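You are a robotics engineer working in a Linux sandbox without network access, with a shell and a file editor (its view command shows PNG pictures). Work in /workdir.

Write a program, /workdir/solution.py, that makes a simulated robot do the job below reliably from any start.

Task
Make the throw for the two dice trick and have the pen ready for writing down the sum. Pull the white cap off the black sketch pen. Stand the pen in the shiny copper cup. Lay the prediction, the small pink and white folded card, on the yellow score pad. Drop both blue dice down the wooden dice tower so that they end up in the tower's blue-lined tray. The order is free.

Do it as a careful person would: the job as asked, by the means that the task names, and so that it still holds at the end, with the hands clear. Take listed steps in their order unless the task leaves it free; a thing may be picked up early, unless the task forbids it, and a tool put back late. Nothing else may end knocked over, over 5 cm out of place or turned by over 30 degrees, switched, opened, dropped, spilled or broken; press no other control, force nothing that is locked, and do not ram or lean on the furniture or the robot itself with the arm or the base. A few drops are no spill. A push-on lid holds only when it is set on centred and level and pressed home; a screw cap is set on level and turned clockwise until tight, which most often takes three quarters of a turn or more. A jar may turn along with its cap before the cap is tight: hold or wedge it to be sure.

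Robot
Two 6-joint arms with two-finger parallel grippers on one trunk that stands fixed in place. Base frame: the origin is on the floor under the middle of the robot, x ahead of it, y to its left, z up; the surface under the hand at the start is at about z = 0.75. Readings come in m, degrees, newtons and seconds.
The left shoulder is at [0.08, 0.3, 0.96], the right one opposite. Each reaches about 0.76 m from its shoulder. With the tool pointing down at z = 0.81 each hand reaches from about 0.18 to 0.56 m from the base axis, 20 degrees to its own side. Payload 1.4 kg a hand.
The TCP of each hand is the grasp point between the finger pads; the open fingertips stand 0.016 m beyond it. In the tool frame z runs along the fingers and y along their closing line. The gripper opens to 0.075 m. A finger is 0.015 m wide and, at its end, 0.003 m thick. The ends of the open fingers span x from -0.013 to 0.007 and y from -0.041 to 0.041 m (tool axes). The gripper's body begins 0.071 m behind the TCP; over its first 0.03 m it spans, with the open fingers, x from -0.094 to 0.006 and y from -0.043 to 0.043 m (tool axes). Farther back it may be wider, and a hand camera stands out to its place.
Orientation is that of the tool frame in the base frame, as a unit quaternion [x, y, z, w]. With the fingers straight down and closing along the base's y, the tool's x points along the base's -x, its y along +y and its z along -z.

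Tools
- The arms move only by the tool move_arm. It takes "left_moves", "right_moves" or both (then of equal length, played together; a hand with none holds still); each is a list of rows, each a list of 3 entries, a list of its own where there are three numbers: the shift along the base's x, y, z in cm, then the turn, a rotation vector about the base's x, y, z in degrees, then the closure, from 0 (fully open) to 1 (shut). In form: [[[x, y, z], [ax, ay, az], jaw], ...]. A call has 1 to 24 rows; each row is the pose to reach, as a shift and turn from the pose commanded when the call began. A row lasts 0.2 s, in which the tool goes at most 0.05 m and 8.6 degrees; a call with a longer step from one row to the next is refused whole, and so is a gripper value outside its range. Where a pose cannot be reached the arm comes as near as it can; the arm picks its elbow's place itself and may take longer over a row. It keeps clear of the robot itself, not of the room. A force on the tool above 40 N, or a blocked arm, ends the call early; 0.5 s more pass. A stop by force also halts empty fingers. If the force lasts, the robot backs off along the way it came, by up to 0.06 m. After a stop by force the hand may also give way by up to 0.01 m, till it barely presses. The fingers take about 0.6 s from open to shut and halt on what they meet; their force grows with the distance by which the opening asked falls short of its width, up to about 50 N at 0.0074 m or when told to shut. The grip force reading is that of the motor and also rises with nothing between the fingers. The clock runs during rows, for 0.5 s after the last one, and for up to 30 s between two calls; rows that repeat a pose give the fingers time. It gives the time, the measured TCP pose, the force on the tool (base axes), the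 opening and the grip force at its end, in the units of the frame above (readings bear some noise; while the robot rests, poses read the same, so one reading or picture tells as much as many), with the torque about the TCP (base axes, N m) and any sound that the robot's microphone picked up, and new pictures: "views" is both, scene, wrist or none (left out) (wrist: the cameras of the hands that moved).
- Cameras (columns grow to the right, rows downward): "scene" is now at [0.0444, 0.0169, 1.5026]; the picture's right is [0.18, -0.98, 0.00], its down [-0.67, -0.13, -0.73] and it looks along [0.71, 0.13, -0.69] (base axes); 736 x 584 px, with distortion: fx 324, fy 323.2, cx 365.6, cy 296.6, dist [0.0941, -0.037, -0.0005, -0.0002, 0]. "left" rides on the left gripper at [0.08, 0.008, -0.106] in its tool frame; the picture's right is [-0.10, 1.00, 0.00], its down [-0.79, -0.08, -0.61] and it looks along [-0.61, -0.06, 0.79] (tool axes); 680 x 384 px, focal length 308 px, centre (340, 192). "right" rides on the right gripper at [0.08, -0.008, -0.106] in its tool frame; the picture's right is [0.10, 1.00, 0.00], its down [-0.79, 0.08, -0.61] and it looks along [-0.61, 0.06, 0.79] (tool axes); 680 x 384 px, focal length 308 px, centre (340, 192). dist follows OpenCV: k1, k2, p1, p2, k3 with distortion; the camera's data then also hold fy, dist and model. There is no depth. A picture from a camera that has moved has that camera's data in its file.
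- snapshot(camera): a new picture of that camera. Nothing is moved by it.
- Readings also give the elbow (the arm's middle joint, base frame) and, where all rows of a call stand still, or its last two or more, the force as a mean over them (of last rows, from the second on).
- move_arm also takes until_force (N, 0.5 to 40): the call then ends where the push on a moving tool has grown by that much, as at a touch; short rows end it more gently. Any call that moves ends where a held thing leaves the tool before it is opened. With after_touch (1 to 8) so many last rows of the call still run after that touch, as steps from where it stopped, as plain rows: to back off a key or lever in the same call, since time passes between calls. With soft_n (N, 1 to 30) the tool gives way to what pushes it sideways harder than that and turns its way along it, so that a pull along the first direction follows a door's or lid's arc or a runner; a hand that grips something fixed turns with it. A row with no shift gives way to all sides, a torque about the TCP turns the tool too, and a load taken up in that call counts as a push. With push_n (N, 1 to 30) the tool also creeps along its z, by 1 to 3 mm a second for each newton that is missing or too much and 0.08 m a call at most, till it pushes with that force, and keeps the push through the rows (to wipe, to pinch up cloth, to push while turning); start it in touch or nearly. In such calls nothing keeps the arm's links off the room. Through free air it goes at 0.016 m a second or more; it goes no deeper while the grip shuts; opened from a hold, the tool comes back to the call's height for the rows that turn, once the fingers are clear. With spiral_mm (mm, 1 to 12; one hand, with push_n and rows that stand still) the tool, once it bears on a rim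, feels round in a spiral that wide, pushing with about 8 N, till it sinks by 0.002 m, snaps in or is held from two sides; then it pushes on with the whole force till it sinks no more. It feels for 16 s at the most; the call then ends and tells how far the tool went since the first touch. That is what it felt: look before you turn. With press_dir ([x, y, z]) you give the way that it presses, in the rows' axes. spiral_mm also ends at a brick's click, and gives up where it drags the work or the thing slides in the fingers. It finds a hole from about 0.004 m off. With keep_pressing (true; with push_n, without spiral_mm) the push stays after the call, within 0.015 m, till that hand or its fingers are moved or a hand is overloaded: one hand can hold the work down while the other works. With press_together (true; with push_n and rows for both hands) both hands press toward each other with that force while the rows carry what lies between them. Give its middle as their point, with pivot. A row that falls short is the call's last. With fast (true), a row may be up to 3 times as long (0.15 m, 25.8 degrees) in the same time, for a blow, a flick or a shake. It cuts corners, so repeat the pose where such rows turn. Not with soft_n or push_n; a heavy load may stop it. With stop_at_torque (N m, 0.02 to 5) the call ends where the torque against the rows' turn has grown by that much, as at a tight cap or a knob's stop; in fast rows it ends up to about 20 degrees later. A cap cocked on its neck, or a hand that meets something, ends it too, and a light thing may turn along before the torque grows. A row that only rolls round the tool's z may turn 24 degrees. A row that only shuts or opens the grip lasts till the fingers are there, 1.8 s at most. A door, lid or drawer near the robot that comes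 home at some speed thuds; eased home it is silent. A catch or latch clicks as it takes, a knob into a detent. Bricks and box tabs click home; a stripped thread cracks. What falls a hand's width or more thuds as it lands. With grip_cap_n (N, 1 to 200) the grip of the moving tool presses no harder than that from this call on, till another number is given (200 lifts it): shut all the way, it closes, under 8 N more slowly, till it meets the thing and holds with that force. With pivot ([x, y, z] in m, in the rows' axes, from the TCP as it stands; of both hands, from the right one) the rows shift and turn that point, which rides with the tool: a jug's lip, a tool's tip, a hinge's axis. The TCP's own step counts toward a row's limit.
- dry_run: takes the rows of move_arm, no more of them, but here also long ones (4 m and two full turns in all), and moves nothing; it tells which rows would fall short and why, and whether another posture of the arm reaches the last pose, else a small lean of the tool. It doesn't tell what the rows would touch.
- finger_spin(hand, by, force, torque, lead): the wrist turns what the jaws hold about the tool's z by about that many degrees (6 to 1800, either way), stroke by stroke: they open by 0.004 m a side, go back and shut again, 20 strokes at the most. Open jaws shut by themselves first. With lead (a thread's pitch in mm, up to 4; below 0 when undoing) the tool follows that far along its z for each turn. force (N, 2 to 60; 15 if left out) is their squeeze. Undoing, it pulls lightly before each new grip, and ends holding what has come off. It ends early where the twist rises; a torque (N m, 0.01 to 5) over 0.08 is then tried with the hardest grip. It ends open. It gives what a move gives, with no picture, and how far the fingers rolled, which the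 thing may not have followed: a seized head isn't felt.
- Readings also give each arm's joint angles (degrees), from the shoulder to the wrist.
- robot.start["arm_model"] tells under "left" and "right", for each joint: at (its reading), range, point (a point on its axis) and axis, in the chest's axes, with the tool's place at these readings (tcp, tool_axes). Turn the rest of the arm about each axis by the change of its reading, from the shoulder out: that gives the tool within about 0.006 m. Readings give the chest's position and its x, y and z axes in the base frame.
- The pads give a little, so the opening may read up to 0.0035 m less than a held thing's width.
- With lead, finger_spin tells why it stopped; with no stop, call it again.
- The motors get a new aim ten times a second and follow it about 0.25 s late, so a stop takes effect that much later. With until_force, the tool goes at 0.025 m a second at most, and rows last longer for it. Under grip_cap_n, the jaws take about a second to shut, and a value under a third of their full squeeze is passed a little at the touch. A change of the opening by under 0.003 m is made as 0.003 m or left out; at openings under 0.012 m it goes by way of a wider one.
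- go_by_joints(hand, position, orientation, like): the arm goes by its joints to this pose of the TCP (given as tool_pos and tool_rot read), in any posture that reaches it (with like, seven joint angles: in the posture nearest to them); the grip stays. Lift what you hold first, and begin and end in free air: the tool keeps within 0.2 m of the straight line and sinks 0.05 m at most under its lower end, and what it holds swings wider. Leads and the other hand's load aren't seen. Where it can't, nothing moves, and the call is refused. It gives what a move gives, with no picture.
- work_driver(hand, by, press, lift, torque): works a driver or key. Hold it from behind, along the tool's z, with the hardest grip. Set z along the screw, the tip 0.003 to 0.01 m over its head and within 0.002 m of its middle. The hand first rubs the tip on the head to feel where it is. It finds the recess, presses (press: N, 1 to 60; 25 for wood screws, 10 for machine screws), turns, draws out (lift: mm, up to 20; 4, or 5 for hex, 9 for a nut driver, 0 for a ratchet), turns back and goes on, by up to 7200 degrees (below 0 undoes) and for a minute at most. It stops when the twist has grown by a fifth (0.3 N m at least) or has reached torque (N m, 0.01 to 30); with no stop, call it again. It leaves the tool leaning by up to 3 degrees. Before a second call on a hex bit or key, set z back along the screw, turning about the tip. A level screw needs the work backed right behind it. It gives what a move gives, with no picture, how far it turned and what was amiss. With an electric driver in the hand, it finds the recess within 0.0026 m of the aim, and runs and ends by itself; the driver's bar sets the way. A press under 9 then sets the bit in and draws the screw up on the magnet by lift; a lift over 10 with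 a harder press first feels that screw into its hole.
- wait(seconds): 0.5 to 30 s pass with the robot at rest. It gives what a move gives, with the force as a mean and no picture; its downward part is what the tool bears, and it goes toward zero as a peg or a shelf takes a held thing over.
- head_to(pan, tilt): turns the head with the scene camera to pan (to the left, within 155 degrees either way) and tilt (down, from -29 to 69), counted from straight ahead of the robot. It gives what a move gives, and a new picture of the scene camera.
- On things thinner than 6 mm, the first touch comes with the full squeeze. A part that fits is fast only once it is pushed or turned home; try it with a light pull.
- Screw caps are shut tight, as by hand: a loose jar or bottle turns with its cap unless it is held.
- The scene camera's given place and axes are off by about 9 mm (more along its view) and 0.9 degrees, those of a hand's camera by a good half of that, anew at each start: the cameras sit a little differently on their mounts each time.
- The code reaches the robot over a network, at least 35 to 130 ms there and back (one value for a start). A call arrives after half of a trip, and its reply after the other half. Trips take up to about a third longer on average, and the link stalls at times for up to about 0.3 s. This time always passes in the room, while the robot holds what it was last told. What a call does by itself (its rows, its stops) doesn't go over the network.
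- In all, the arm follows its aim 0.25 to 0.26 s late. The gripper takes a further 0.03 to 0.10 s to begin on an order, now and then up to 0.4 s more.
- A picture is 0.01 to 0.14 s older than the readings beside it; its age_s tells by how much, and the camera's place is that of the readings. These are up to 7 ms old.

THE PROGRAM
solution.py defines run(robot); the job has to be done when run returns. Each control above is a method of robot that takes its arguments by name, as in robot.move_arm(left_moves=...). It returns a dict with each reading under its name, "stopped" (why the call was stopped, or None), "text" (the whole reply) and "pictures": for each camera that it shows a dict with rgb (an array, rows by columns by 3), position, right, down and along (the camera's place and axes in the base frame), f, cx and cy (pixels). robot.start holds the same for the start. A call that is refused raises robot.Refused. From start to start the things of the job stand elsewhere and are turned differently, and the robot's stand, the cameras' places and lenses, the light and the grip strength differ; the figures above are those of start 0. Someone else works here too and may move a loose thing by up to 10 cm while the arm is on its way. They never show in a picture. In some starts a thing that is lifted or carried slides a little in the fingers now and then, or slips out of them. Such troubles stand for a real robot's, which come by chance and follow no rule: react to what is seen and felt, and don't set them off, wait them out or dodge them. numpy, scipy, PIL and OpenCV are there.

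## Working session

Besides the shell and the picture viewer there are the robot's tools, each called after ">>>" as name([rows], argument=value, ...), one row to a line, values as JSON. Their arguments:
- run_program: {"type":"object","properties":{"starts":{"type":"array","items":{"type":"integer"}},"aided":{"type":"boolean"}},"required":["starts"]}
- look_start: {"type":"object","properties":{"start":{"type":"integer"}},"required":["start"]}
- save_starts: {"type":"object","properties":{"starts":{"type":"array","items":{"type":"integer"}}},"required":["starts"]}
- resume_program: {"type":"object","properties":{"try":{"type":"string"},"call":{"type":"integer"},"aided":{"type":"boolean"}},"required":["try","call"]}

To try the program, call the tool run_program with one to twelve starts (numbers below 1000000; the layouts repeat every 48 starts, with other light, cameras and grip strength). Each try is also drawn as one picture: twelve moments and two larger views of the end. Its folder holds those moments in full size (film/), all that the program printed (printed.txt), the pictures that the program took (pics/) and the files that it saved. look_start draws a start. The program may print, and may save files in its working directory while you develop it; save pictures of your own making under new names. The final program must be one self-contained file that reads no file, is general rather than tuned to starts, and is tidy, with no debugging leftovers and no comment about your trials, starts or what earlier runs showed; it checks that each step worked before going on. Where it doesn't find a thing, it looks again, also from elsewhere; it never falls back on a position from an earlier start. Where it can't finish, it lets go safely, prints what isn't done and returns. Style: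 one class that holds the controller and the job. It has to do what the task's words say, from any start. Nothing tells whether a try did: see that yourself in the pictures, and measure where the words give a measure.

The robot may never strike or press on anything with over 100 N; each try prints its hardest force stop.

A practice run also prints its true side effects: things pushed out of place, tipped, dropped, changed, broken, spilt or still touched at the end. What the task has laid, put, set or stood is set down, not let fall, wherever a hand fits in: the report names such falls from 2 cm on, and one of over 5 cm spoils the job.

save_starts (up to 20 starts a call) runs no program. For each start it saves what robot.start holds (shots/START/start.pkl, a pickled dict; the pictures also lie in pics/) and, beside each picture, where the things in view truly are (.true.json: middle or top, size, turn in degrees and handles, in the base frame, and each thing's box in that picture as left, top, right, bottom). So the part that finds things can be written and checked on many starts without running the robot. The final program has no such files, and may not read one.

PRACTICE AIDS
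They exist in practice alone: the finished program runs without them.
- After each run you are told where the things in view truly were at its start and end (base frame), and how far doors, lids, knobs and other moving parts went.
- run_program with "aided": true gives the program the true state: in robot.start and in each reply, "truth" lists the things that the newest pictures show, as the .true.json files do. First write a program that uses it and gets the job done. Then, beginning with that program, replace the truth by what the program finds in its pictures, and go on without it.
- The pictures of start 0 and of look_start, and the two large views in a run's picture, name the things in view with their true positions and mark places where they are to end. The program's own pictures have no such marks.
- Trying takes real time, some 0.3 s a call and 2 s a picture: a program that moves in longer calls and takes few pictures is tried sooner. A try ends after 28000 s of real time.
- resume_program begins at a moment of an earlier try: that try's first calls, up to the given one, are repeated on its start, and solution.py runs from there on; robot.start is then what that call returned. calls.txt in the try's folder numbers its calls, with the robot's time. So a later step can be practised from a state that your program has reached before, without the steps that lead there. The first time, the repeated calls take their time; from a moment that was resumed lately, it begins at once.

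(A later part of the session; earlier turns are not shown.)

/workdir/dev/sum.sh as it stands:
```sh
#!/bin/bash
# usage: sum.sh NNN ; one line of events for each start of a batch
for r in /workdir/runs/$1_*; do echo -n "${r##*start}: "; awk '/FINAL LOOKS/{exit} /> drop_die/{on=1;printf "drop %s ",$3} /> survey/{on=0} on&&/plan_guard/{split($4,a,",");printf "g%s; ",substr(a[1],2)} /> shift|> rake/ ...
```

>>> run_program(starts=[19204,19207,19212,19215,19218,19205,19202,19226])

```text
start 19204: the program ran to its end; ended at 478 s after 188 calls; force stops 0; side effects: none; picture: runs/048_start19204/film.png
truly, at the start (base frame, m): black sketch pen middle [0.345, 0.144, 0.755], turned -85.0 degrees; copper cup top [0.365, 0.37, 0.754], turned -45.0 degrees; folded card middle [0.444, 0.37, 0.75], turned 93.0 degrees; score pad middle [0.63, 0.17, 0.754], turned -108.0 degrees; blue die middle [0.494, -0.049, 0.759], turned -162.0 degrees; dice tower middle [0.566, -0.239, 0.865], turned -38.0 degrees; blue die middle [0.514, 0.031, 0.759], turned 93.0 degrees; conjuring cup middle [0.365, 0.37, 0.79], turned -45.0 degrees; folded card leaf middle [0.451, 0.371, 0.764], turned to 0.3 degrees (shut -50.0, open 120.0); pen cap middle [0.34, 0.201, 0.755], turned -85.0 degrees; paper drawer middle [0.429, -0.5, 0.643], slid to 0.0 (shut 0.0, open 0.3); card box tongue middle [0.794, -0.186, 0.769], turned to -7.0 degrees (shut 0.0, open 95.0); card box flap middle [0.793, -0.185, 0.758], turned to 37.0 degrees (shut 0.0, open 90.0)
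truly, at the end (base frame, m): black sketch pen middle [0.364, 0.373, 0.818], turned 120.0 degrees; copper cup top [0.364, 0.37, 0.754], turned -45.0 degrees; folded card middle [0.613, 0.171, 0.758], turned 102.0 degrees; score pad middle [0.63, 0.17, 0.754], turned -108.0 degrees; blue die middle [0.518, -0.342, 0.765], turned -44.0 degrees; dice tower middle [0.566, -0.239, 0.865], turned -38.0 degrees; blue die middle [0.501, -0.306, 0.765], turned -28.0 degrees; conjuring cup middle [0.364, 0.37, 0.79], turned -45.0 degrees; dice tray middle [0.345, 0.785, 0.769], turned -88.0 degrees; coin middle [0.46, -0.75, 0.751], turned -90.0 degrees; dice drawer middle [0.429, 0.6, 0.643], slid to 0.0 (shut 0.0, open 0.3); paper drawer middle [0.429, -0.5, 0.643], slid to 0.0 (shut 0.0, open 0.3); coin middle [0.485, -0.722, 0.751], turned -10.0 degrees; coin middle [0.472, -0.782, 0.751], turned -50.0 degrees; white die middle [0.5, 0.75, 0.758], turned -78.0 degrees; white die middle [0.535, 0.695, 0.758], turned -40.0 degrees
truly, parts that move: folded card leaf turns from -50 (shut) to 120 (open) degrees: 0.3 at the start, 0.3 to 2.9 on the way, 0.7 at the end; paper drawer slides from 0 (shut) to 300 (open) mm: 0 at the start, 0 to 0 on the way, 0 at the end; card box tongue turns from 0 (shut) to 95 (open) degrees: -7 at the start, -7 to -7 on the way, -7 at the end; card box flap turns from 0 (shut) to 90 (open) degrees: 37 at the start, 37 to 37 on the way, 37 at the end; dice drawer slides from 0 (shut) to 300 (open) mm: 0 at the start, 0 to 0 on the way, 0 at the end; dice cage turns from 0 (shut) to 180 (open) degrees: 0 at the start, 0 to 0 on the way, 0 at the end; number nine tile turns from 0 (shut) to 118 (open) degrees: -0 at the start, -0 to -0 on the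 way, -0 at the end; card box right tab turns from 90 (shut) to 95 (open) degrees: 80 at the start, 80 to 80 on the way, 80 at the end
Done: both dice down the tower, into its tray
Done: the card on the pad
Done: the cap off the pen and the pen in the cup

start 19207: the program ran to its end; ended at 482 s after 193 calls; force stops 0; side effects: none; picture: runs/048_start19207/film.png
truly, at the start (base frame, m): black sketch pen middle [0.395, 0.144, 0.755], turned -85.0 degrees; folded card middle [0.513, 0.369, 0.75], turned 49.0 degrees; score pad middle [0.617, 0.191, 0.754], turned -147.0 degrees; blue die middle [0.381, 0.002, 0.759], turned 88.0 degrees; dice tower middle [0.61, -0.076, 0.865], turned -69.0 degrees; blue die middle [0.649, 0.075, 0.759], turned 141.0 degrees; conjuring cup middle [0.326, 0.344, 0.79], turned 88.0 degrees; pen cap middle [0.39, 0.201, 0.755], turned -85.0 degrees; folded card leaf middle [0.518, 0.364, 0.764], turned to 0.3 degrees (shut -50.0, open 120.0); paper drawer middle [0.479, -0.5, 0.643], slid to 0.0 (shut 0.0, open 0.3)
truly, at the end (base frame, m): black sketch pen middle [0.324, 0.344, 0.818], turned -101.0 degrees; copper cup top [0.326, 0.344, 0.754], turned 88.0 degrees; folded card middle [0.613, 0.215, 0.758], turned 0.0 degrees; score pad middle [0.617, 0.191, 0.754], turned -147.0 degrees; blue die middle [0.559, -0.075, 0.765], turned 21.0 degrees; dice tower middle [0.61, -0.076, 0.865], turned -69.0 degrees; blue die middle [0.628, -0.093, 0.765], turned -88.0 degrees; conjuring cup middle [0.326, 0.344, 0.79], turned 88.0 degrees; dice tray middle [0.395, 0.785, 0.769], turned -88.0 degrees
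truly, parts that move: folded card leaf turns from -50 (shut) to 120 (open) degrees: 0.3 at the start, 0.3 to 1.2 on the way, 0.9 at the end; paper drawer slides from 0 (shut) to 300 (open) mm: 0 at the start, 0 to 0 on the way, 0 at the end; card box tongue turns from 0 (shut) to 95 (open) degrees: -7 at the start, -7 to -7 on the way, -7 at the end; card box flap turns from 0 (shut) to 90 (open) degrees: 37 at the start, 37 to 37 on the way, 37 at the end; card box right tab turns from 90 (shut) to 95 (open) degrees: 80 at the start, 80 to 80 on the way, 80 at the end; dice cage turns from 0 (shut) to 180 (open) degrees: 0 at the start, 0 to 0 on the way, 0 at the end; dice drawer slides from 0 (shut) to 300 (open) mm: 0 at the start, 0 to 0 on the way, 0 at the end; number nine tile turns from 0 (shut) to 118 (open) degrees: -0 at the start, -0 to -0 on the way, -0 at the end
Done: both dice down the tower, into its tray
Done: the card on the pad
Done: the cap off the pen and the pen in the cup

start 19212: the program ran to its end; ended at 508 s after 199 calls; force stops 0; side effects: none; picture: runs/048_start19212/film.png
truly, at the start (base frame, m): black sketch pen middle [0.345, 0.094, 0.755], turned -85.0 degrees; folded card middle [0.378, 0.356, 0.75], turned 126.0 degrees; score pad middle [0.549, 0.103, 0.754], turned -80.0 degrees; blue die middle [0.458, -0.128, 0.759], turned -160.0 degrees; dice tower middle [0.467, -0.302, 0.865], turned -60.0 degrees; blue die middle [0.642, -0.134, 0.759], turned -80.0 degrees; folded card leaf middle [0.384, 0.361, 0.764], turned to 0.3 degrees (shut -50.0, open 120.0); conjuring cup middle [0.309, 0.246, 0.79], turned 50.0 degrees; pen cap middle [0.34, 0.151, 0.755], turned -85.0 degrees; dice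 drawer middle [0.429, 0.55, 0.643], slid to 0.0 (shut 0.0, open 0.3); paper drawer middle [0.429, -0.55, 0.643], slid to 0.0 (shut 0.0, open 0.3); white die middle [0.535, 0.645, 0.758], turned -40.0 degrees; white die middle [0.565, 0.7, 0.758], turned -110.0 degrees
truly, at the end (base frame, m): black sketch pen middle [0.331, 0.256, 0.814], turned -141.0 degrees; copper cup top [0.309, 0.246, 0.754], turned 50.0 degrees; folded card middle [0.526, 0.101, 0.758], turned 86.0 degrees; score pad middle [0.549, 0.103, 0.754], turned -80.0 degrees; blue die middle [0.424, -0.354, 0.765], turned 3.0 degrees; dice tower middle [0.467, -0.302, 0.865], turned -60.0 degrees; blue die middle [0.367, -0.329, 0.765], turned -151.0 degrees; dice tray middle [0.345, 0.735, 0.769], turned -88.0 degrees; conjuring cup middle [0.309, 0.246, 0.79], turned 50.0 degrees; dice drawer middle [0.429, 0.55, 0.643], slid to 0.0 (shut 0.0, open 0.3); paper drawer middle [0.429, -0.55, 0.643], slid to 0.0 (shut 0.0, open 0.3); white die middle [0.5, 0.7, 0.758], turned -78.0 degrees; white die middle [0.535, 0.645, 0.758], turned -40.0 degrees; coin middle [0.46, -0.8, 0.751], turned -90.0 degrees
truly, parts that move: folded card leaf turns from -50 (shut) to 120 (open) degrees: 0.3 at the start, 0.3 to 4.9 on the way, 0.5 at the end; dice drawer slides from 0 (shut) to 300 (open) mm: 0 at the start, 0 to 0 on the way, 0 at the end; paper drawer slides from 0 (shut) to 300 (open) mm: 0 at the start, 0 to 0 on the way, 0 at the end; card box tongue turns from 0 (shut) to 95 (open) degrees: -7 at the start, -7 to -7 on the way, -7 at the end; card box flap turns from 0 (shut) to 90 (open) degrees: 37 at the start, 37 to 37 on the way, 37 at the end; card box right tab turns from 90 (shut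) to 95 (open) degrees: 80 at the start, 80 to 80 on the way, 80 at the end
Done: both dice down the tower, into its tray
Done: the card on the pad
Done: the cap off the pen and the pen in the cup

start 19215: the program ran to its end; ended at 477 s after 194 calls; force stops 0; side effects: none; picture: runs/048_start19215/film.png
truly, at the start (base frame, m): black sketch pen middle [0.345, 0.144, 0.755], turned -85.0 degrees; folded card middle [0.471, 0.293, 0.75], turned 10.0 degrees; score pad middle [0.56, 0.19, 0.754], turned 168.0 degrees; blue die middle [0.408, 0.068, 0.759], turned 110.0 degrees; dice tower middle [0.629, -0.072, 0.865], turned -9.0 degrees; blue die middle [0.515, 0.074, 0.759], turned -120.0 degrees; conjuring cup middle [0.306, 0.332, 0.79], turned 46.0 degrees; folded card leaf middle [0.472, 0.286, 0.764], turned to 0.3 degrees (shut -50.0, open 120.0); pen cap middle [0.34, 0.201, 0.755], turned -85.0 degrees; paper drawer middle [0.429, -0.5, 0.643], slid to 0.0 (shut 0.0, open 0.3); card box right tab middle [0.774, -0.206, 0.76], turned to 80.0 degrees (shut 90.0, open 95.0); card box tongue middle [0.794, -0.186, 0.769], turned to -7.0 degrees (shut 0.0, open 95.0)
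truly, at the end (base frame, m): black sketch pen middle [0.306, 0.334, 0.818], turned 119.0 degrees; copper cup top [0.306, 0.332, 0.754], turned 46.0 degrees; folded card middle [0.55, 0.209, 0.758], turned 83.0 degrees; score pad middle [0.56, 0.19, 0.754], turned 168.0 degrees; blue die middle [0.579, -0.169, 0.765], turned -150.0 degrees; dice tower middle [0.629, -0.072, 0.865], turned -9.0 degrees; blue die middle [0.597, -0.138, 0.765], turned 83.0 degrees; conjuring cup middle [0.306, 0.332, 0.79], turned 46.0 degrees; dice tray middle [0.345, 0.785, 0.769], turned -88.0 degrees; dice drawer middle [0.429, 0.6, 0.643], slid to 0.0 (shut 0.0, open 0.3); coin middle [0.46, -0.75, 0.751], turned -90.0 degrees; paper drawer middle [0.429, -0.5, 0.643], slid to 0.0 (shut 0.0, open 0.3); coin middle [0.485, -0.722, 0.751], turned -10.0 degrees; white die middle [0.5, 0.75, 0.758], turned -78.0 degrees; coin middle [0.472, -0.782, 0.751], turned -50.0 degrees; white die middle [0.535, 0.695, 0.758], turned -40.0 degrees
truly, parts that move: folded card leaf turns from -50 (shut) to 120 (open) degrees: 0.3 at the start, 0.3 to 4.8 on the way, 0.8 at the end; paper drawer slides from 0 (shut) to 300 (open) mm: 0 at the start, 0 to 0 on the way, 0 at the end; card box right tab turns from 90 (shut) to 95 (open) degrees: 80 at the start, 80 to 80 on the way, 80 at the end; card box tongue turns from 0 (shut) to 95 (open) degrees: -7 at the start, -7 to -7 on the way, -7 at the end; dice drawer slides from 0 (shut) to 300 (open) mm: 0 at the start, 0 to 0 on the way, 0 at the end; card box flap turns from 0 (shut) to 90 (open) degrees: 37 at the start, 37 to 37 on the way, 37 at the end; dice cage turns from 0 (shut) to 180 (open) degrees: 0 at the start, 0 to 0 on the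 way, 0 at the end
Done: both dice down the tower, into its tray
Done: the card on the pad
Done: the cap off the pen and the pen in the cup

start 19218: the program ran to its end; ended at 555 s after 208 calls; force stops 0; side effects: none; picture: runs/048_start19218/film.png
truly, at the start (base frame, m): black sketch pen middle [0.445, 0.094, 0.755], turned -85.0 degrees; folded card middle [0.569, 0.329, 0.75], turned -149.0 degrees; score pad middle [0.609, 0.18, 0.754], turned -149.0 degrees; blue die middle [0.5, 0.002, 0.759], turned 143.0 degrees; dice tower middle [0.609, -0.184, 0.865], turned -78.0 degrees; blue die middle [0.711, -0.037, 0.759], turned 153.0 degrees; conjuring cup middle [0.415, 0.241, 0.79], turned 13.0 degrees; pen cap middle [0.44, 0.151, 0.755], turned -85.0 degrees; folded card leaf middle [0.566, 0.336, 0.764], turned to 0.3 degrees (shut -50.0, open 120.0); paper drawer middle [0.529, -0.55, 0.643], slid to 0.0 (shut 0.0, open 0.3); dice drawer middle [0.529, 0.55, 0.643], slid to 0.0 (shut 0.0, open 0.3); white die middle [0.635, 0.645, 0.758], turned -40.0 degrees
truly, at the end (base frame, m): black sketch pen middle [0.414, 0.241, 0.818], turned -120.0 degrees; copper cup top [0.415, 0.241, 0.754], turned 12.0 degrees; folded card middle [0.621, 0.171, 0.758], turned -138.0 degrees; score pad middle [0.609, 0.18, 0.754], turned -149.0 degrees; blue die middle [0.493, -0.176, 0.765], turned -159.0 degrees; dice tower middle [0.609, -0.184, 0.865], turned -78.0 degrees; blue die middle [0.536, -0.169, 0.765], turned 150.0 degrees; dice tray middle [0.445, 0.735, 0.769], turned -88.0 degrees; conjuring cup middle [0.415, 0.241, 0.79], turned 12.0 degrees
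truly, parts that move: folded card leaf turns from -50 (shut) to 120 (open) degrees: 0.3 at the start, -21.6 to 4.2 on the way, 1.2 at the end; paper drawer slides from 0 (shut) to 300 (open) mm: 0 at the start, 0 to 0 on the way, 0 at the end; dice drawer slides from 0 (shut) to 300 (open) mm: 0 at the start, 0 to 0 on the way, 0 at the end; number nine tile turns from 0 (shut) to 118 (open) degrees: -0 at the start, -0 to -0 on the way, -0 at the end; number eight tile turns from 0 (shut) to 118 (open) degrees: -0 at the start, -0 to -0 on the way, -0 at the end; card box flap turns from 0 (shut) to 90 (open) degrees: 37 at the start, 37 to 37 on the way, 37 at the end; card box tongue turns from 0 (shut) to 95 (open) degrees: -7 at the start, -7 to -7 on the way, -7 at the end
Done: both dice down the tower, into its tray
Done: the card on the pad
Done: the cap off the pen and the pen in the cup

start 19205: the program ran to its end; ended at 546 s after 212 calls; force stops 0; side effects: none; picture: runs/048_start19205/film.png
truly, at the start (base frame, m): black sketch pen middle [0.395, 0.044, 0.755], turned -85.0 degrees; folded card middle [0.49, 0.09, 0.75], turned -155.0 degrees; score pad middle [0.635, 0.203, 0.754], turned 90.0 degrees; blue die middle [0.458, -0.056, 0.759], turned 126.0 degrees; dice tower middle [0.601, -0.247, 0.865], turned -107.0 degrees; blue die middle [0.653, -0.044, 0.759], turned -161.0 degrees; conjuring cup middle [0.389, 0.186, 0.79], turned 121.0 degrees; pen cap middle [0.39, 0.101, 0.755], turned -85.0 degrees; folded card leaf middle [0.487, 0.096, 0.764], turned to 0.3 degrees (shut -50.0, open 120.0); dice drawer middle [0.479, 0.5, 0.643], slid to 0.0 (shut 0.0, open 0.3); white die middle [0.585, 0.595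, 0.758], turned -40.0 degrees; dice tray middle [0.395, 0.685, 0.769], turned -88.0 degrees; white die middle [0.615, 0.65, 0.758], turned -110.0 degrees
truly, at the end (base frame, m): black sketch pen middle [0.389, 0.185, 0.818], turned -124.0 degrees; copper cup top [0.389, 0.186, 0.754], turned 121.0 degrees; folded card middle [0.639, 0.195, 0.758], turned 130.0 degrees; score pad middle [0.635, 0.203, 0.754], turned 90.0 degrees; blue die middle [0.551, -0.23, 0.765], turned 107.0 degrees; dice tower middle [0.601, -0.247, 0.865], turned -107.0 degrees; blue die middle [0.577, -0.218, 0.765], turned 146.0 degrees; dice tray middle [0.395, 0.685, 0.769], turned -88.0 degrees; white die middle [0.55, 0.65, 0.758], turned -78.0 degrees; dice drawer middle [0.479, 0.5, 0.643], slid to 0.0 (shut 0.0, open 0.3); white die middle [0.585, 0.595, 0.758], turned -40.0 degrees; conjuring cup middle [0.389, 0.186, 0.79], turned 121.0 degrees
truly, parts that move: folded card leaf turns from -50 (shut) to 120 (open) degrees: 0.3 at the start, -2 to 4.1 on the way, 0.5 at the end; dice drawer slides from 0 (shut) to 300 (open) mm: 0 at the start, 0 to 0 on the way, 0 at the end; card box tongue turns from 0 (shut) to 95 (open) degrees: -7 at the start, -7 to -7 on the way, -7 at the end; card box flap turns from 0 (shut) to 90 (open) degrees: 37 at the start, 37 to 37 on the way, 37 at the end; number nine tile turns from 0 (shut) to 118 (open) degrees: -0 at the start, -0 to -0 on the way, -0 at the end; paper drawer slides from 0 (shut) to 300 (open) mm: 0 at the start, 0 to 0 on the way, 0 at the end
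Setback: the first die has been moved
Done: both dice down the tower, into its tray
Done: the card on the pad
Done: the cap off the pen and the pen in the cup

start 19202: the program ran to its end; ended at 783 s after 278 calls; force stops 0; side effects: none; picture: runs/048_start19202/film.png
truly, at the start (base frame, m): black sketch pen middle [0.395, 0.044, 0.755], turned -85.0 degrees; copper cup top [0.347, 0.203, 0.754], turned 158.0 degrees; folded card middle [0.425, 0.267, 0.75], turned -114.0 degrees; score pad middle [0.587, 0.186, 0.754], turned 137.0 degrees; blue die middle [0.475, -0.095, 0.759], turned 178.0 degrees; dice tower middle [0.617, -0.331, 0.865], turned 26.0 degrees; blue die middle [0.597, -0.015, 0.759], turned 23.0 degrees; folded card leaf middle [0.419, 0.27, 0.764], turned to 0.3 degrees (shut -50.0, open 120.0); conjuring cup middle [0.347, 0.203, 0.79], turned 158.0 degrees; pen cap middle [0.39, 0.101, 0.755], turned -85.0 degrees; dice drawer middle [0.479, 0.5, 0.643], slid to 0.0 (shut 0.0, open 0.3); white die middle [0.585, 0.595, 0.758], turned -40.0 degrees; dice tray middle [0.395, 0.685, 0.769], turned -88.0 degrees; white die middle [0.615, 0.65, 0.758], turned -110.0 degrees
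truly, at the end (base frame, m): black sketch pen middle [0.365, 0.221, 0.816], turned -140.0 degrees; copper cup top [0.347, 0.203, 0.754], turned 158.0 degrees; folded card middle [0.582, 0.202, 0.758], turned 60.0 degrees; score pad middle [0.587, 0.186, 0.754], turned 137.0 degrees; dice tower middle [0.617, -0.331, 0.865], turned 26.0 degrees; blue die middle [0.611, -0.393, 0.765], turned -25.0 degrees; dice tray middle [0.395, 0.685, 0.769], turned -88.0 degrees; conjuring cup middle [0.347, 0.203, 0.79], turned 158.0 degrees; white die middle [0.55, 0.65, 0.758], turned -78.0 degrees; dice drawer middle [0.479, 0.5, 0.643], slid to 0.0 (shut 0.0, open 0.3)
truly, parts that move: folded card leaf turns from -50 (shut) to 120 (open) degrees: 0.3 at the start, 0.3 to 2.6 on the way, 0.7 at the end; dice drawer slides from 0 (shut) to 300 (open) mm: 0 at the start, 0 to 0 on the way, 0 at the end; card box tongue turns from 0 (shut) to 95 (open) degrees: -7 at the start, -7 to -7 on the way, -7 at the end; card box flap turns from 0 (shut) to 90 (open) degrees: 37 at the start, 37 to 37 on the way, 37 at the end; paper drawer slides from 0 (shut) to 300 (open) mm: 0 at the start, 0 to 0 on the way, 0 at the end; dice cage turns from 0 (shut) to 180 (open) degrees: 0 at the start, 0 to 0 on the way, 0 at the end; number nine tile turns from 0 (shut) to 118 (open) degrees: -0 at the start, -0 to -0 on the way, -0 at the end; number eight tile turns from 0 (shut) to 118 (open) degrees: -0 at the start, -0 to -0 on the way, -0 at the end
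Setback: no hand reaches the first die
Setback: no hand reaches the first die
Setback: no hand reaches the first die
Setback: no hand reaches the first die
Setback: no hand reaches the first die
Setback: no hand reaches the first die
Setback: no hand reaches the first die
Setback: no hand reaches the first die
NOT done: both dice down the tower, into its tray
Done: the card on the pad
Done: the cap off the pen and the pen in the cup

start 19226: the program ran to its end; ended at 491 s after 195 calls; force stops 0; side effects: none; picture: runs/048_start19226/film.png
truly, at the start (base frame, m): black sketch pen middle [0.395, 0.094, 0.755], turned -85.0 degrees; copper cup top [0.352, 0.289, 0.754], turned 113.0 degrees; folded card middle [0.462, 0.349, 0.75], turned 11.0 degrees; score pad middle [0.602, 0.085, 0.754], turned 77.0 degrees; blue die middle [0.467, 0.001, 0.759], turned 142.0 degrees; dice tower middle [0.582, -0.299, 0.865], turned -15.0 degrees; blue die middle [0.556, -0.106, 0.759], turned -79.0 degrees; conjuring cup middle [0.352, 0.289, 0.79], turned 113.0 degrees; folded card leaf middle [0.463, 0.342, 0.764], turned to 0.3 degrees (shut -50.0, open 120.0); pen cap middle [0.39, 0.151, 0.755], turned -85.0 degrees; paper drawer middle [0.479, -0.55, 0.643], slid to 0.0 (shut 0.0, open 0.3); dice drawer middle [0.479, 0.55, 0.643], slid to 0.0 (shut 0.0, open 0.3); white die middle [0.585, 0.645, 0.758], turned -40.0 degrees
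truly, at the end (base frame, m): black sketch pen middle [0.351, 0.29, 0.818], turned 101.0 degrees; copper cup top [0.352, 0.289, 0.754], turned 113.0 degrees; folded card middle [0.613, 0.092, 0.758], turned -4.0 degrees; score pad middle [0.602, 0.085, 0.754], turned 77.0 degrees; blue die middle [0.526, -0.393, 0.765], turned 62.0 degrees; dice tower middle [0.582, -0.299, 0.865], turned -15.0 degrees; blue die middle [0.542, -0.375, 0.765], turned -12.0 degrees; dice tray middle [0.395, 0.735, 0.769], turned -88.0 degrees; conjuring cup middle [0.352, 0.289, 0.79], turned 113.0 degrees
truly, parts that move: folded card leaf turns from -50 (shut) to 120 (open) degrees: 0.3 at the start, 0.3 to 2.6 on the way, 1.1 at the end; paper drawer slides from 0 (shut) to 300 (open) mm: 0 at the start, 0 to 0 on the way, 0 at the end; dice drawer slides from 0 (shut) to 300 (open) mm: 0 at the start, 0 to 0 on the way, 0 at the end; card box flap turns from 0 (shut) to 90 (open) degrees: 37 at the start, 37 to 37 on the way, 37 at the end; card box tongue turns from 0 (shut) to 95 (open) degrees: -7 at the start, -7 to -7 on the way, -7 at the end; dice cage turns from 0 (shut) to 180 (open) degrees: 0 at the start, 0 to 0 on the way, 0 at the end; number nine tile turns from 0 (shut) to 118 (open) degrees: -0 at the start, -0 to -0 on the way, -0 at the end
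Done: both dice down the tower, into its tray
Done: the card on the pad
Done: the cap off the pen and the pen in the cup
```

```bash
cd /workdir; dev/sum.sh 048 | cut -c1-200; grep -n "locate.*die.*True\|> drop_die\|plan_guard.*True\|plan_drop\|release" runs/048_start19202/dev.txt | head -30 | cut -c1-150; ls runs/048_start19202/pics | grep scene | head -20 | tr '\n' ' '
```

```text
19202: drop left g1.93; drop left g1.93; shift first; shift first; rake first; TROUBLE no hand reaches the first die #115; shift first; shift first; rake first; TROUBLE no hand reaches the first die #
19204: drop left g2.465; drop left g2.453; | counts  | stand 0.9757
19205: drop right g1.93; TROUBLE the first die has been moved #59; drop right g1.938; | counts  | stand 1
19207: drop right g2.053; drop left g1.93; | counts  | stand 1
19212: drop right g5.126; drop right g5.132; | counts  | stand 0.9759
19215: drop left g1.93; drop left g1.93; | counts  | stand 0.8836
19218: drop right g1.93; shift first; shift first; rake first; drop right g1.93; | counts  | stand 1
19226: drop left g1.93; drop left g1.93; | counts  | stand 1
7:  locate first die [view4] -> True [588, -12, 750]h31 q=0.84 #4 0.6s
8:  locate second die [view4] -> True [470, -91, 750]h10 q=0.82 #4 0.7s
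23:  locate first die [view16] -> True [588, -12, 750]h31 q=0.85 #16 0.7s
24:  locate second die [view16] -> True [468, -92, 750]h10 q=0.82 #16 0.7s
32:   locate second die [view19,view20]  -> True [467, -92, 750]h-8 q=0.81 #20 0.3s
33:  plan_drop left -> [10.69,[564, -239, 1001]h-47t90]  #20 0.3s
35:  plan_drop right -> [2.411,[566, -249, 974]h35t40]  #20 0.3s
42:   locate second die [view26,view27] -> True [468, -93, 750]h-2 q=0.87 #27 0.5s
46:   locate second die [view30,view31] -> True [467, -93, 750]h-3 q=0.86 #31 0.7s
51:  > drop_die left #35
53:    plan_drop left -> [10.69,[564, -239, 1001]h-47t90]  #34 0.3s
66:   > release left [561, -243, 1001]h-47t90 #48
75:  locate first die [view55] -> True [588, -12, 750]h34 q=0.85 #55 0.8s
84:   locate first die [view58,view59]  -> True [589, -12, 750]h24 q=0.85 #59 0.7s
85:  plan_drop left -> [10.75,[565, -240, 1001]h-47t90]  #59 0.3s
87:  plan_drop right -> [2.421,[567, -250, 974]h35t40]  #59 0.5s
94:   locate first die [view65,view66] -> True [588, -11, 750]h25 q=0.85 #66 0.7s
98:   locate first die [view71,view72] -> True [589, -12, 750]h25 q=0.86 #72 0.6s
103:  > drop_die left #76
105:    plan_drop left -> [10.75,[565, -240, 1001]h-47t90]  #75 0.2s
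118:   > release left [562, -242, 1001]h-47t90 #90
153:   locate first die [view111] -> True [734, -371, 750]h33 q=0.85 #111 0.7s
157:   locate first die [view114,view115]  -> True [734, -370, 750]h28 q=0.88 #115 0.5s
158:  plan_drop left -> [10.69,[562, -240, 1001]h-47t90]  #115 0.3s
160:  plan_drop right -> [2.448,[564, -251, 974]h35t40]  #115 0.4s
208:   locate first die [view122,view123]  -> True [734, -370, 750]h32 q=0.87 #123 0.4s
209:  plan_drop left -> [10.91,[564, -238, 1001]h-47t90]  #123 0.3s
211:  plan_drop right -> [2.541,[567, -249, 974]h35t40]  #123 0.4s
259:   locate first die [view130,view131]  -> True [735, -370, 750]h29 q=0.86 #131 0.4s
260:  plan_drop left -> [11.3,[564, -238, 1001]h-47t90]  #131 0.3s
000_scene.json 000_scene.png 004_scene.json 004_scene.png 005_scene.json 005_scene.png 023_scene.json 023_scene.png 028_scene.json 028_scene.png 037_scene.json 037_scene.png 042_scene.json 042_scene.png 050_scene.json 050_scene.png 057_scene.json 057_scene.png 072_scene.json 072_scene.png 
```

View /workdir/runs/048_start19202/film.png

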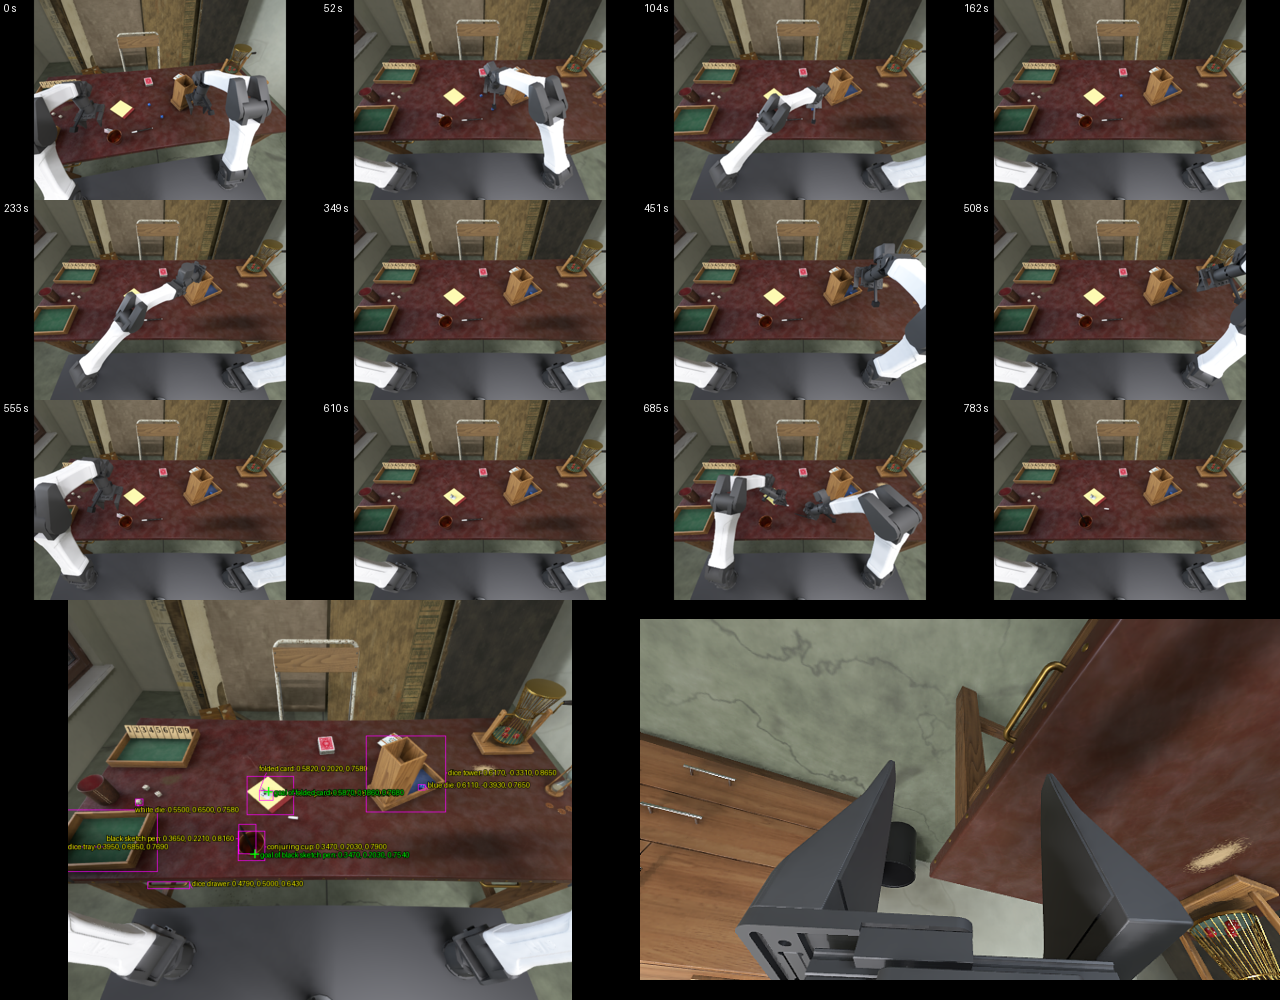

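```bash
cd /workdir; cat > /tmp/st.py <<'EOF'
import glob,re,collections
S=collections.defaultdict(lambda:[0,0]);
for f in sorted(glob.glob('/workdir/runs/*/dev.txt')):
    t=open(f).read().split('FINAL LOOKS')[0];run=f.split('/')[-2]
    parts=t.split('> survey')
    def nd(p): return len(re.findall(r'^  locate (?:first|second) die \[view\d+\] -> True',p,re.M))
    for i,p in enumerate(parts[:-1]):
        if '> drop_die' in p and '> release' in p.split('> drop_die')[1] and 'TROUBLE' not in p:
            q=p.split('> drop_die')[1];g=re.findall(r'plan_guard \w+\s*(?:True)? -> \[([\w.]+)',q);dr=re.findall(r'plan_drop \w+ -> \[([\w.]+),\[\S+, \S+, (\d+)\]',q)
            g='none' if not g or g[0]=='inf' else 'good' if float(g[0])<4 else 'poor'
            z=int(dr[-1][1]) if dr else 0
            out=nd(parts[i+1])>=nd(p) and nd(p)>0 or 'nowhere' in ''.join(parts[i+1:i+3]) and 'die is nowhere' in ''.join(parts[i+1:i+3]) or bool(re.search(r'> need first die',parts[i+1]))
            k=(g,'high' if z>990 else 'low');S[k][0]+=1;S[k][1]+=out
            if out: print(run,k,z)
print(dict(S))
EOF
python3 /tmp/st.py; cat dev/dsim3.py; sed -n 30,60p dev/t_shield.py
```

```text
038_start23 ('none', 'low') 974
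038_start23 ('none', 'low') 974
039_start33 ('none', 'low') 972
039_start33 ('none', 'low') 972
043_start14431 ('good', 'high') 1001
043_start14431 ('good', 'high') 1001
048_start19202 ('good', 'high') 1001
{('good', 'high'): [20, 3], ('good', 'low'): [34, 0], ('poor', 'low'): [10, 0], ('none', 'low'): [12, 4]}
"""tray-phase die simulator with an optional hand as a shield"""
from dsim import *
import pickle,os
from scipy.spatial import ConvexHull
def bx(lo,hi): lo,hi=np.array(lo,f4)/1e3,np.array(hi,f4)/1e3;return (lo+hi)/2,(hi-lo)/2
BOX=[bx((-56,-135,-30),(56,135,6)),bx((-56,-136,-30),(56,-127,30)),bx((48,-135,-30),(57,135,30)),bx((-57,-135,-30),(-48,135,30)),bx((40,30,-30),(56,135,240)),bx((-56,30,-30),(-40,135,240))]
def run(state,e=.72,mu=.45,T=1.2,dt=2.5e-4,shield=None,stop_exit=False,trace=False):
    p,R,v,w=[a.astype(f4).copy() for a in state];N=len(p)
    om=2*np.pi/ .012;z=-np.log(e)/np.hypot(np.pi,np.log(e))*1.25;k=om**2*.5;c=2*z*om*.5;I=(2*H)**2/6
    idx=np.arange(N);end=[np.full(a.shape,np.nan,f4) for a in (p,R,v,w)];TR=[]
    segs=SEG[:5] if stop_exit else SEG[2:4]
    for s in range(int(T/dt)):
        r=(R.reshape(-1,3)@PTS.T).reshape(-1,3,len(PTS));X=p[:,:,None]+r
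        I_,J_,D_,Nn=[],[],[],[]
        for ctr,u,n,hu,hn in segs:
            a=(p[:,1:]-ctr)@u;b=(p[:,1:]-ctr)@n;m=np.nonzero((np.abs(a)<hu+.016)&(np.abs(b)<hn+.016)&(np.abs(p[:,0])<.042))[0]
            if not len(m): continue
            y=X[m,1]-ctr[0];zz=X[m,2]-ctr[1];a=y*u[0]+zz*u[1];b=y*n[0]+zz*n[1];da=hu-np.abs(a);db=hn-np.abs(b)
            i,j=np.nonzero((da>0)&(db>0))
            if not len(i): continue
            a,b,da,db=a[i,j],b[i,j],da[i,j],db[i,j];nn=np.where((da<db)[:,None],np.sign(a)[:,None]*u,np.sign(b)[:,None]*n)
            I_.append(m[i]);J_.append(j);D_.append(np.minimum(da,db));Nn.append(np.c_[np.zeros(len(i),f4),nn])
        for ctr,hf in BOX:
            m=np.nonzero((np.abs(p-ctr)<hf+.016).all(1))[0]
            if not len(m): continue
            q=X[m]-ctr[:,None];dd=hf[:,None]-np.abs(q);i,j=np.nonzero((dd>0).all(1))
            if not len(i): continue
            dd=dd[i,:,j];ax_=dd.argmin(1);nn=np.zeros((len(i),3),f4);ar=np.arange(len(i));nn[ar,ax_]=np.sign(q[i,ax_,j])
            I_.append(m[i]);J_.append(j);D_.append(dd[ar,ax_]);Nn.append(nn)
        if shield is not None:
            (pos,ax),(G,GR,lo,cell)=shield
            def cellof(P): return np.clip(np.rint(((P-pos)@ax-lo)/cell).astype(int),0,np.array(G.shape)-1)
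            m=np.nonzero(G[tuple(cellof(p).T)]<.018)[0]
            if len(m):
                P=X[m].transpose(0,2,1).reshape(-1,3);C=cellof(P);g=GR[tuple(C.T)];d=-(G[tuple(C.T)]+(g*((P-pos)@ax-lo-C*cell)).sum(1));hit=np.nonzero(d>0)[0]
                if len(hit): I_.append(m[hit//len(PTS)]);J_.append(hit%len(PTS));D_.append(d[hit].astype(f4));Nn.append((g[hit]@ax.T).astype(f4))
        v[:,2]-=9.81*dt
        if I_:
            i,j,d,n=map(np.concatenate,(I_,J_,D_,Nn));rr=r[i,:,j];vc=v[i]+np.cross(w[i],rr);vn=(vc*n).sum(1)
            cnt=np.bincount(i,WT[j],len(p))[i];wt=WT[j]/np.sqrt(np.maximum(cnt,1))
            fn=np.maximum(k*d-c*vn,0)*wt;vt=vc-vn[:,None]*n;sp=np.linalg.norm(vt,axis=1)+1e-9
            F=fn[:,None]*n-(np.minimum(mu*fn,sp*.15/dt*WT[j]/np.maximum(cnt,1))/sp)[:,None]*vt;Tq=np.cross(rr,F)/I
            for a in range(3): v[:,a]+=np.bincount(i,F[:,a],len(p))*dt;w[:,a]+=np.bincount(i,Tq[:,a],len(p))*dt
        p+=v*dt;R+=dt*np.cross(w[:,None,:],R.transpose(0,2,1)).transpose(0,2,1).astype(f4)
        if s%8==0:
            R=(1.5*R-.5*R@R.transpose(0,2,1)@R).astype(f4);E=(.5*(v**2).sum(1)+.5*I*(w**2).sum(1))/9.81+p[:,2]-.015
            if trace and s%40==0: TR.append((idx.copy(),p.copy()))
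            o=(p[:,1]<.02) if stop_exit else ((p[:,1]<-.135)|(np.abs(p[:,0])>.056))&(p[:,2]<.018)
            for A,B in zip(end,(p,R,v,w)): A[idx[o]]=B[o]
            keep=~(o|((E<.012)&(p[:,1]>-.127)&(np.abs(p[:,0])<.048)))
            idx,p,v,w,R=idx[keep],p[keep],v[keep],w[keep],R[keep]
            if not len(idx): break
    return (end,TR) if trace else (end,p)
def energy(s): return (.5*(s[2]**2).sum(1)+.5*(2*H)**2/6*(s[3]**2).sum(1))/9.81+s[0][:,2]-.015
def exits(n,e,mu,seed=0):
    rng=np.random.default_rng(seed)
    st=((np.array([0,88,216])+rng.normal(0,3,(n,3)))/1e3,Ro.random(n,random_state=rng).as_matrix(),np.zeros((n,3)),np.zeros((n,3)))
    ex,_=run(st,e,mu,stop_exit=True);ok=~np.isnan(ex[0][:,0]);return [a[ok] for a in ex]
if __name__=='__main__':
  for e,mu in eval(sys.argv[1]):
    ex=exits(2500,e,mu);E=energy(ex)
    end,TR=run(ex,e,mu,trace=True);out=~np.isnan(end[0][:,0]);P=end[0][out]
    print(e,mu,len(E),'out',out.mean().round(3),'vy',np.percentile(-ex[2][:,1],[10,50,90]).round(2),'angle',np.percentile(np.degrees(np.abs(np.arctan2(P[:,0],.03-P[:,1]))),[25,50,75]).round(),'speed',np.percentile(np.linalg.norm(end[2][out][:,:2],axis=1),[25,50,75]).round(2),flush=True)
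        SD[opening]=G,GR,lo,cell
    return SD[opening]
def score(pose,opening):
    G,_,lo,cell=sdf(opening);C=np.clip(np.rint(((PT-pose[0])@pose[1]-lo)/cell).astype(int),0,np.array(G.shape)-1)
    return len(np.unique(ID[G[tuple(C.T)]<.009]))/len(TRJ)
def verify(pose,opening):
    r=[]
    for (e,mu),(ex,_,end0) in zip(PAR,D):
        k=dsim3.energy(ex)>.04;end,_=dsim3.run([a[k] for a in ex],e,mu,shield=(pose,sdf(opening)),T=.8)
        sp=lambda end:np.linalg.norm(end[2][~np.isnan(end[0][:,0])][:,:2],axis=1)
        a,b=sp(end),sp([x[k] for x in end0]);r+=[len(a)/len(b),(a>.5).sum()/(b>.5).sum()]
    return np.round(r,2)
def setup(lay):
    M=Mock(lay,np.random.default_rng(0),'');d=Stub(M);d.prepare();d.survey();return M,d
if __name__=='__main__':
  rng=np.random.default_rng(0)
  for lay in eval(ARG[0]):
    M,d=setup(lay);T=d.places['tower']
    for n in DICE: d.places.pop(n)
    drop={h:d.plan_drop(h)[0] for h in HANDS};h='left' if ARG[1]=='l' else 'right'
    if not np.isfinite(drop[HANDS[h=='left']]): print(lay,'no drop');continue
    bear=bearing_from(h,T[0])-heading_of(T[1][:,0]);CL={w:d.clearance_test(h,w,NO_LOAD) for w in(0.,.03,.075)}
    def P(v): return np.array(v[:3])/1e3,tool_axes(bear+v[3],v[4],v[5])
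    def f(v,w):
        s=score(P(v),w)
        return s if s>f.best-.001 and np.isfinite(hardship(h,chain(T,P(v)),CL[w],.04)) else -1
    res=[]
    for w in CL:
        f.best=0;B=None
        for _ in range(5000):
            v=rng.uniform([-90,-200,10,-70,20,-110],[90,30,110,70,100,110]);s=f(v,w)
```

```bash
cd /workdir; for n in 036 037 038 039 040 043 044 045; do dev/sum.sh $n 2>/dev/null | sed 's/| counts.*//' | cut -c1-170; done | awk '{n=gsub(/drop/,"drop"); if(n!=2 || /TROUBLE/) print}'; grep -n "die" runs/043_start14431/dev.txt | grep "locate\|> " | cut -c1-110 | head -40
```

```text
106: 110: 112: 115: 153: 99: 
9650: drop left g1.93; drop left g1.93; TROUBLE the card has been moved #107; TROUBLE the left hand missed the cap #176; 
9652: drop left g2.469; drop left g2.451; TROUBLE the card is not where it was seen #99; 
23: drop right ginf; drop right ginf; TROUBLE the first die is nowhere to be seen #101; TROUBLE the first die is nowhere to be seen #127; TROUBLE the left hand missed the
26: drop left g1.93; drop left g1.93; TROUBLE the card has been moved #103; 
27: drop left g1.93; drop left g1.93; TROUBLE the left hand missed the cap #163; 
33: drop right ginf; drop right ginf; drop right ginf; TROUBLE the first die is nowhere to be seen #120; TROUBLE the first die is nowhere to be seen #145; 
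9698: drop left g1.93; TROUBLE the first die has slipped out of the left hand #49; drop left g2.213; 
9700: drop left TROUBLE the left arm was stopped: injected slip #35; drop left g2.525; drop left g2.5; 
9701: drop right TROUBLE the right arm was stopped: stopped in row 1 (right hand): the force on the tool changed by as much as was asked; the commanded pose now lies on t
14431: drop left g3.436; drop left g3.522; TROUBLE the first die is nowhere to be seen #131; 
14431: 
14431: 
7:  locate first die [view4] -> True [520, -141, 750]h45 q=0.84 #4 0.7s
8:  locate second die [view4] -> True [663, -35, 750]h8 q=0.73 #4 0.6s
23:  locate first die [view16] -> True [516, -132, 750]h44 q=0.84 #16 0.6s
24:  locate second die [view16] -> True [657, -26, 750]h8 q=0.73 #16 0.7s
27: > throw_die  #17
29:  > inspect first die #17
32:   locate first die [view18,view19]  -> True [516, -132, 750]h60 q=0.82 #19 0.5s
37:  plan_pick first die [516, -132, 750]h60 [100]  [left] -> [left,[0, 6, 18]h-90t42]  #19 0.0s
38:  > pick_up first die [100] left [0, 6, 18]h-90t42 #20
42:   locate first die [view24,view25] -> True [517, -133, 750]h47 q=0.87 #25 0.6s
46:   locate first die [view30,view31] -> True [517, -132, 750]h57 q=0.86 #31 0.6s
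47:   > close_on left first die [512, -130, 768]h-28t42 #32
51:  > drop_die left #35
74:  locate first die [view60] -> True [658, -25, 750]h98 q=0.73 #60 0.7s
75:  locate second die [view60] -> False - #60 0.6s
78: > throw_die  #61
80:  > inspect first die #61
83:   locate first die [view63,view64]  -> True [658, -25, 750]h94 q=0.80 #64 0.6s
88:  plan_pick first die [658, -25, 750]h94 [100]  [left] -> [left,[2, 7, 16]h-105t52]  #64 0.0s
89:  > pick_up first die [100] left [2, 7, 16]h-105t52 #65
93:   locate first die [view70,view71] -> True [661, -27, 750]h89 q=0.86 #71 0.4s
97:   locate first die [view76,view77] -> True [672, -29, 750]h84 q=0.85 #77 0.7s
98:   > close_on left first die [654, -25, 766]h-16t52 #78
102:  > drop_die left #81
125:  locate first die [view106] -> False - #106 0.5s
126:  locate second die [view106] -> False - #106 0.5s
140: > throw_die  #115
142:  > need first die #115
145:   locate first die [view116] -> False - #116 0.3s
148:   locate first die [view118] -> False - #118 0.0s
151:   locate first die [view120] -> False - #120 0.0s
154:   locate first die [view122] -> False - #122 0.0s
157:   locate first die [view125] -> False - #125 0.0s
160:   locate first die [view127] -> False - #127 0.0s
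163:   locate first die [view129] -> False - #129 0.3s
166:   locate first die [view131] -> False - #131 0.0s
173:  locate first die [view136] -> False - #136 0.6s
174:  locate second die [view136] -> False - #136 0.5s
219:  locate first die [view169] -> False - #169 0.7s
220:  locate second die [view169] -> False - #169 0.6s
```

```bash
cd /workdir; cat dev/dsim.py | head -20; cat dev/dsim2.py | head -40; python3 - <<'EOF'
import pickle,numpy as np
for ex,T,end in pickle.load(open('/tmp/ex2.pkl','rb')): print(len(ex[0]),len(T))
EOF
```

```text
import numpy as np,sys,time,itertools
from scipy.spatial.transform import Rotation as Ro
f4=np.float32
H=9e-3
PTS=np.array([p for p in itertools.product((-1,0,1),repeat=3) if np.abs(p).sum()>=2],f4)*H
WT=np.where(np.abs(PTS).sum(1)>2.5*H,1,.5).astype(f4)
def seg(a,b,t):
    a=np.array(a)/1e3;b=np.array(b)/1e3;u=(b-a)/np.linalg.norm(b-a);n=np.array([-u[1],u[0]]);n*=np.sign(n[1]) if abs(n[1])>1e-6 else 1
    return ((a+b)/2-n*t/2e3).astype(f4),u.astype(f4),n.astype(f4),np.linalg.norm(b-a)/2,t/2e3
SEG=[seg((123,215),(78,170),5),seg((33,163),(88,110),5),seg((128,87),(30,0),30)]
def rect(y0,y1,z0,z1): return np.array([y0+y1,z0+z1],f4)/2e3,np.array([1,0],f4),np.array([0,1],f4),(y1-y0)/2e3,(z1-z0)/2e3
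SEG+=[rect(30,38,70,230),rect(118,140,0,230),rect(-135,-127,-30,30),rect(-135,100,-30,6)]
def sim(p,R,v=None,e=.35,mu=.5,T=1.0,dt=2.5e-4):
    N=len(p);p=p.astype(f4).copy();R=R.astype(f4).copy();v=np.zeros((N,3),f4) if v is None else v.astype(f4);w=np.zeros((N,3),f4)
    om=2*np.pi/ .012;z=-np.log(e)/np.hypot(np.pi,np.log(e))*1.25;k=om**2*.5;c=2*z*om*.5;I=(2*H)**2/6
    ex=np.full(N,np.nan);idx=np.arange(N);out=np.zeros(N,bool);endy=np.zeros(N)
    for s in range(int(T/dt)):
        r=(R.reshape(-1,3)@PTS.T).reshape(-1,3,len(PTS));X=p[:,:,None]+r
        I_,J_,D_,Nn=[],[],[],[]
        for ctr,u,n,hu,hn in SEG:
from dsim import *
e,mu=eval(sys.argv[1]);rng=np.random.default_rng(1)
def show(tag,conds,n=500):
    o,E=batch(conds,n,rng,e=e,mu=mu,T=1.3);print(e,mu,tag,'out%',(100*o.mean(1)).round(1),'E90',np.nanpercentile(E,90,axis=1).round(),flush=True)
show('y',[(0,y,216,None) for y in(52,62,72,80,88,96,104)])
show('x',[(x,88,216,None) for x in(0,12,22,27)])
show('th',[(0,88,216,t) for t in(0,15,30,45,60,75)])
show('th-low',[(0,88,203,t) for t in(0,15,30,45,60,75)])
show('yaw45',[(0,88,216,t) for t in([0,0,45],[0,45,0],[0,0,20],[0,20,0])])
show('vx',[(0,88,216,None,[v,0,0]) for v in(.15,.3,.6)])
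2346 178
2497 265
```

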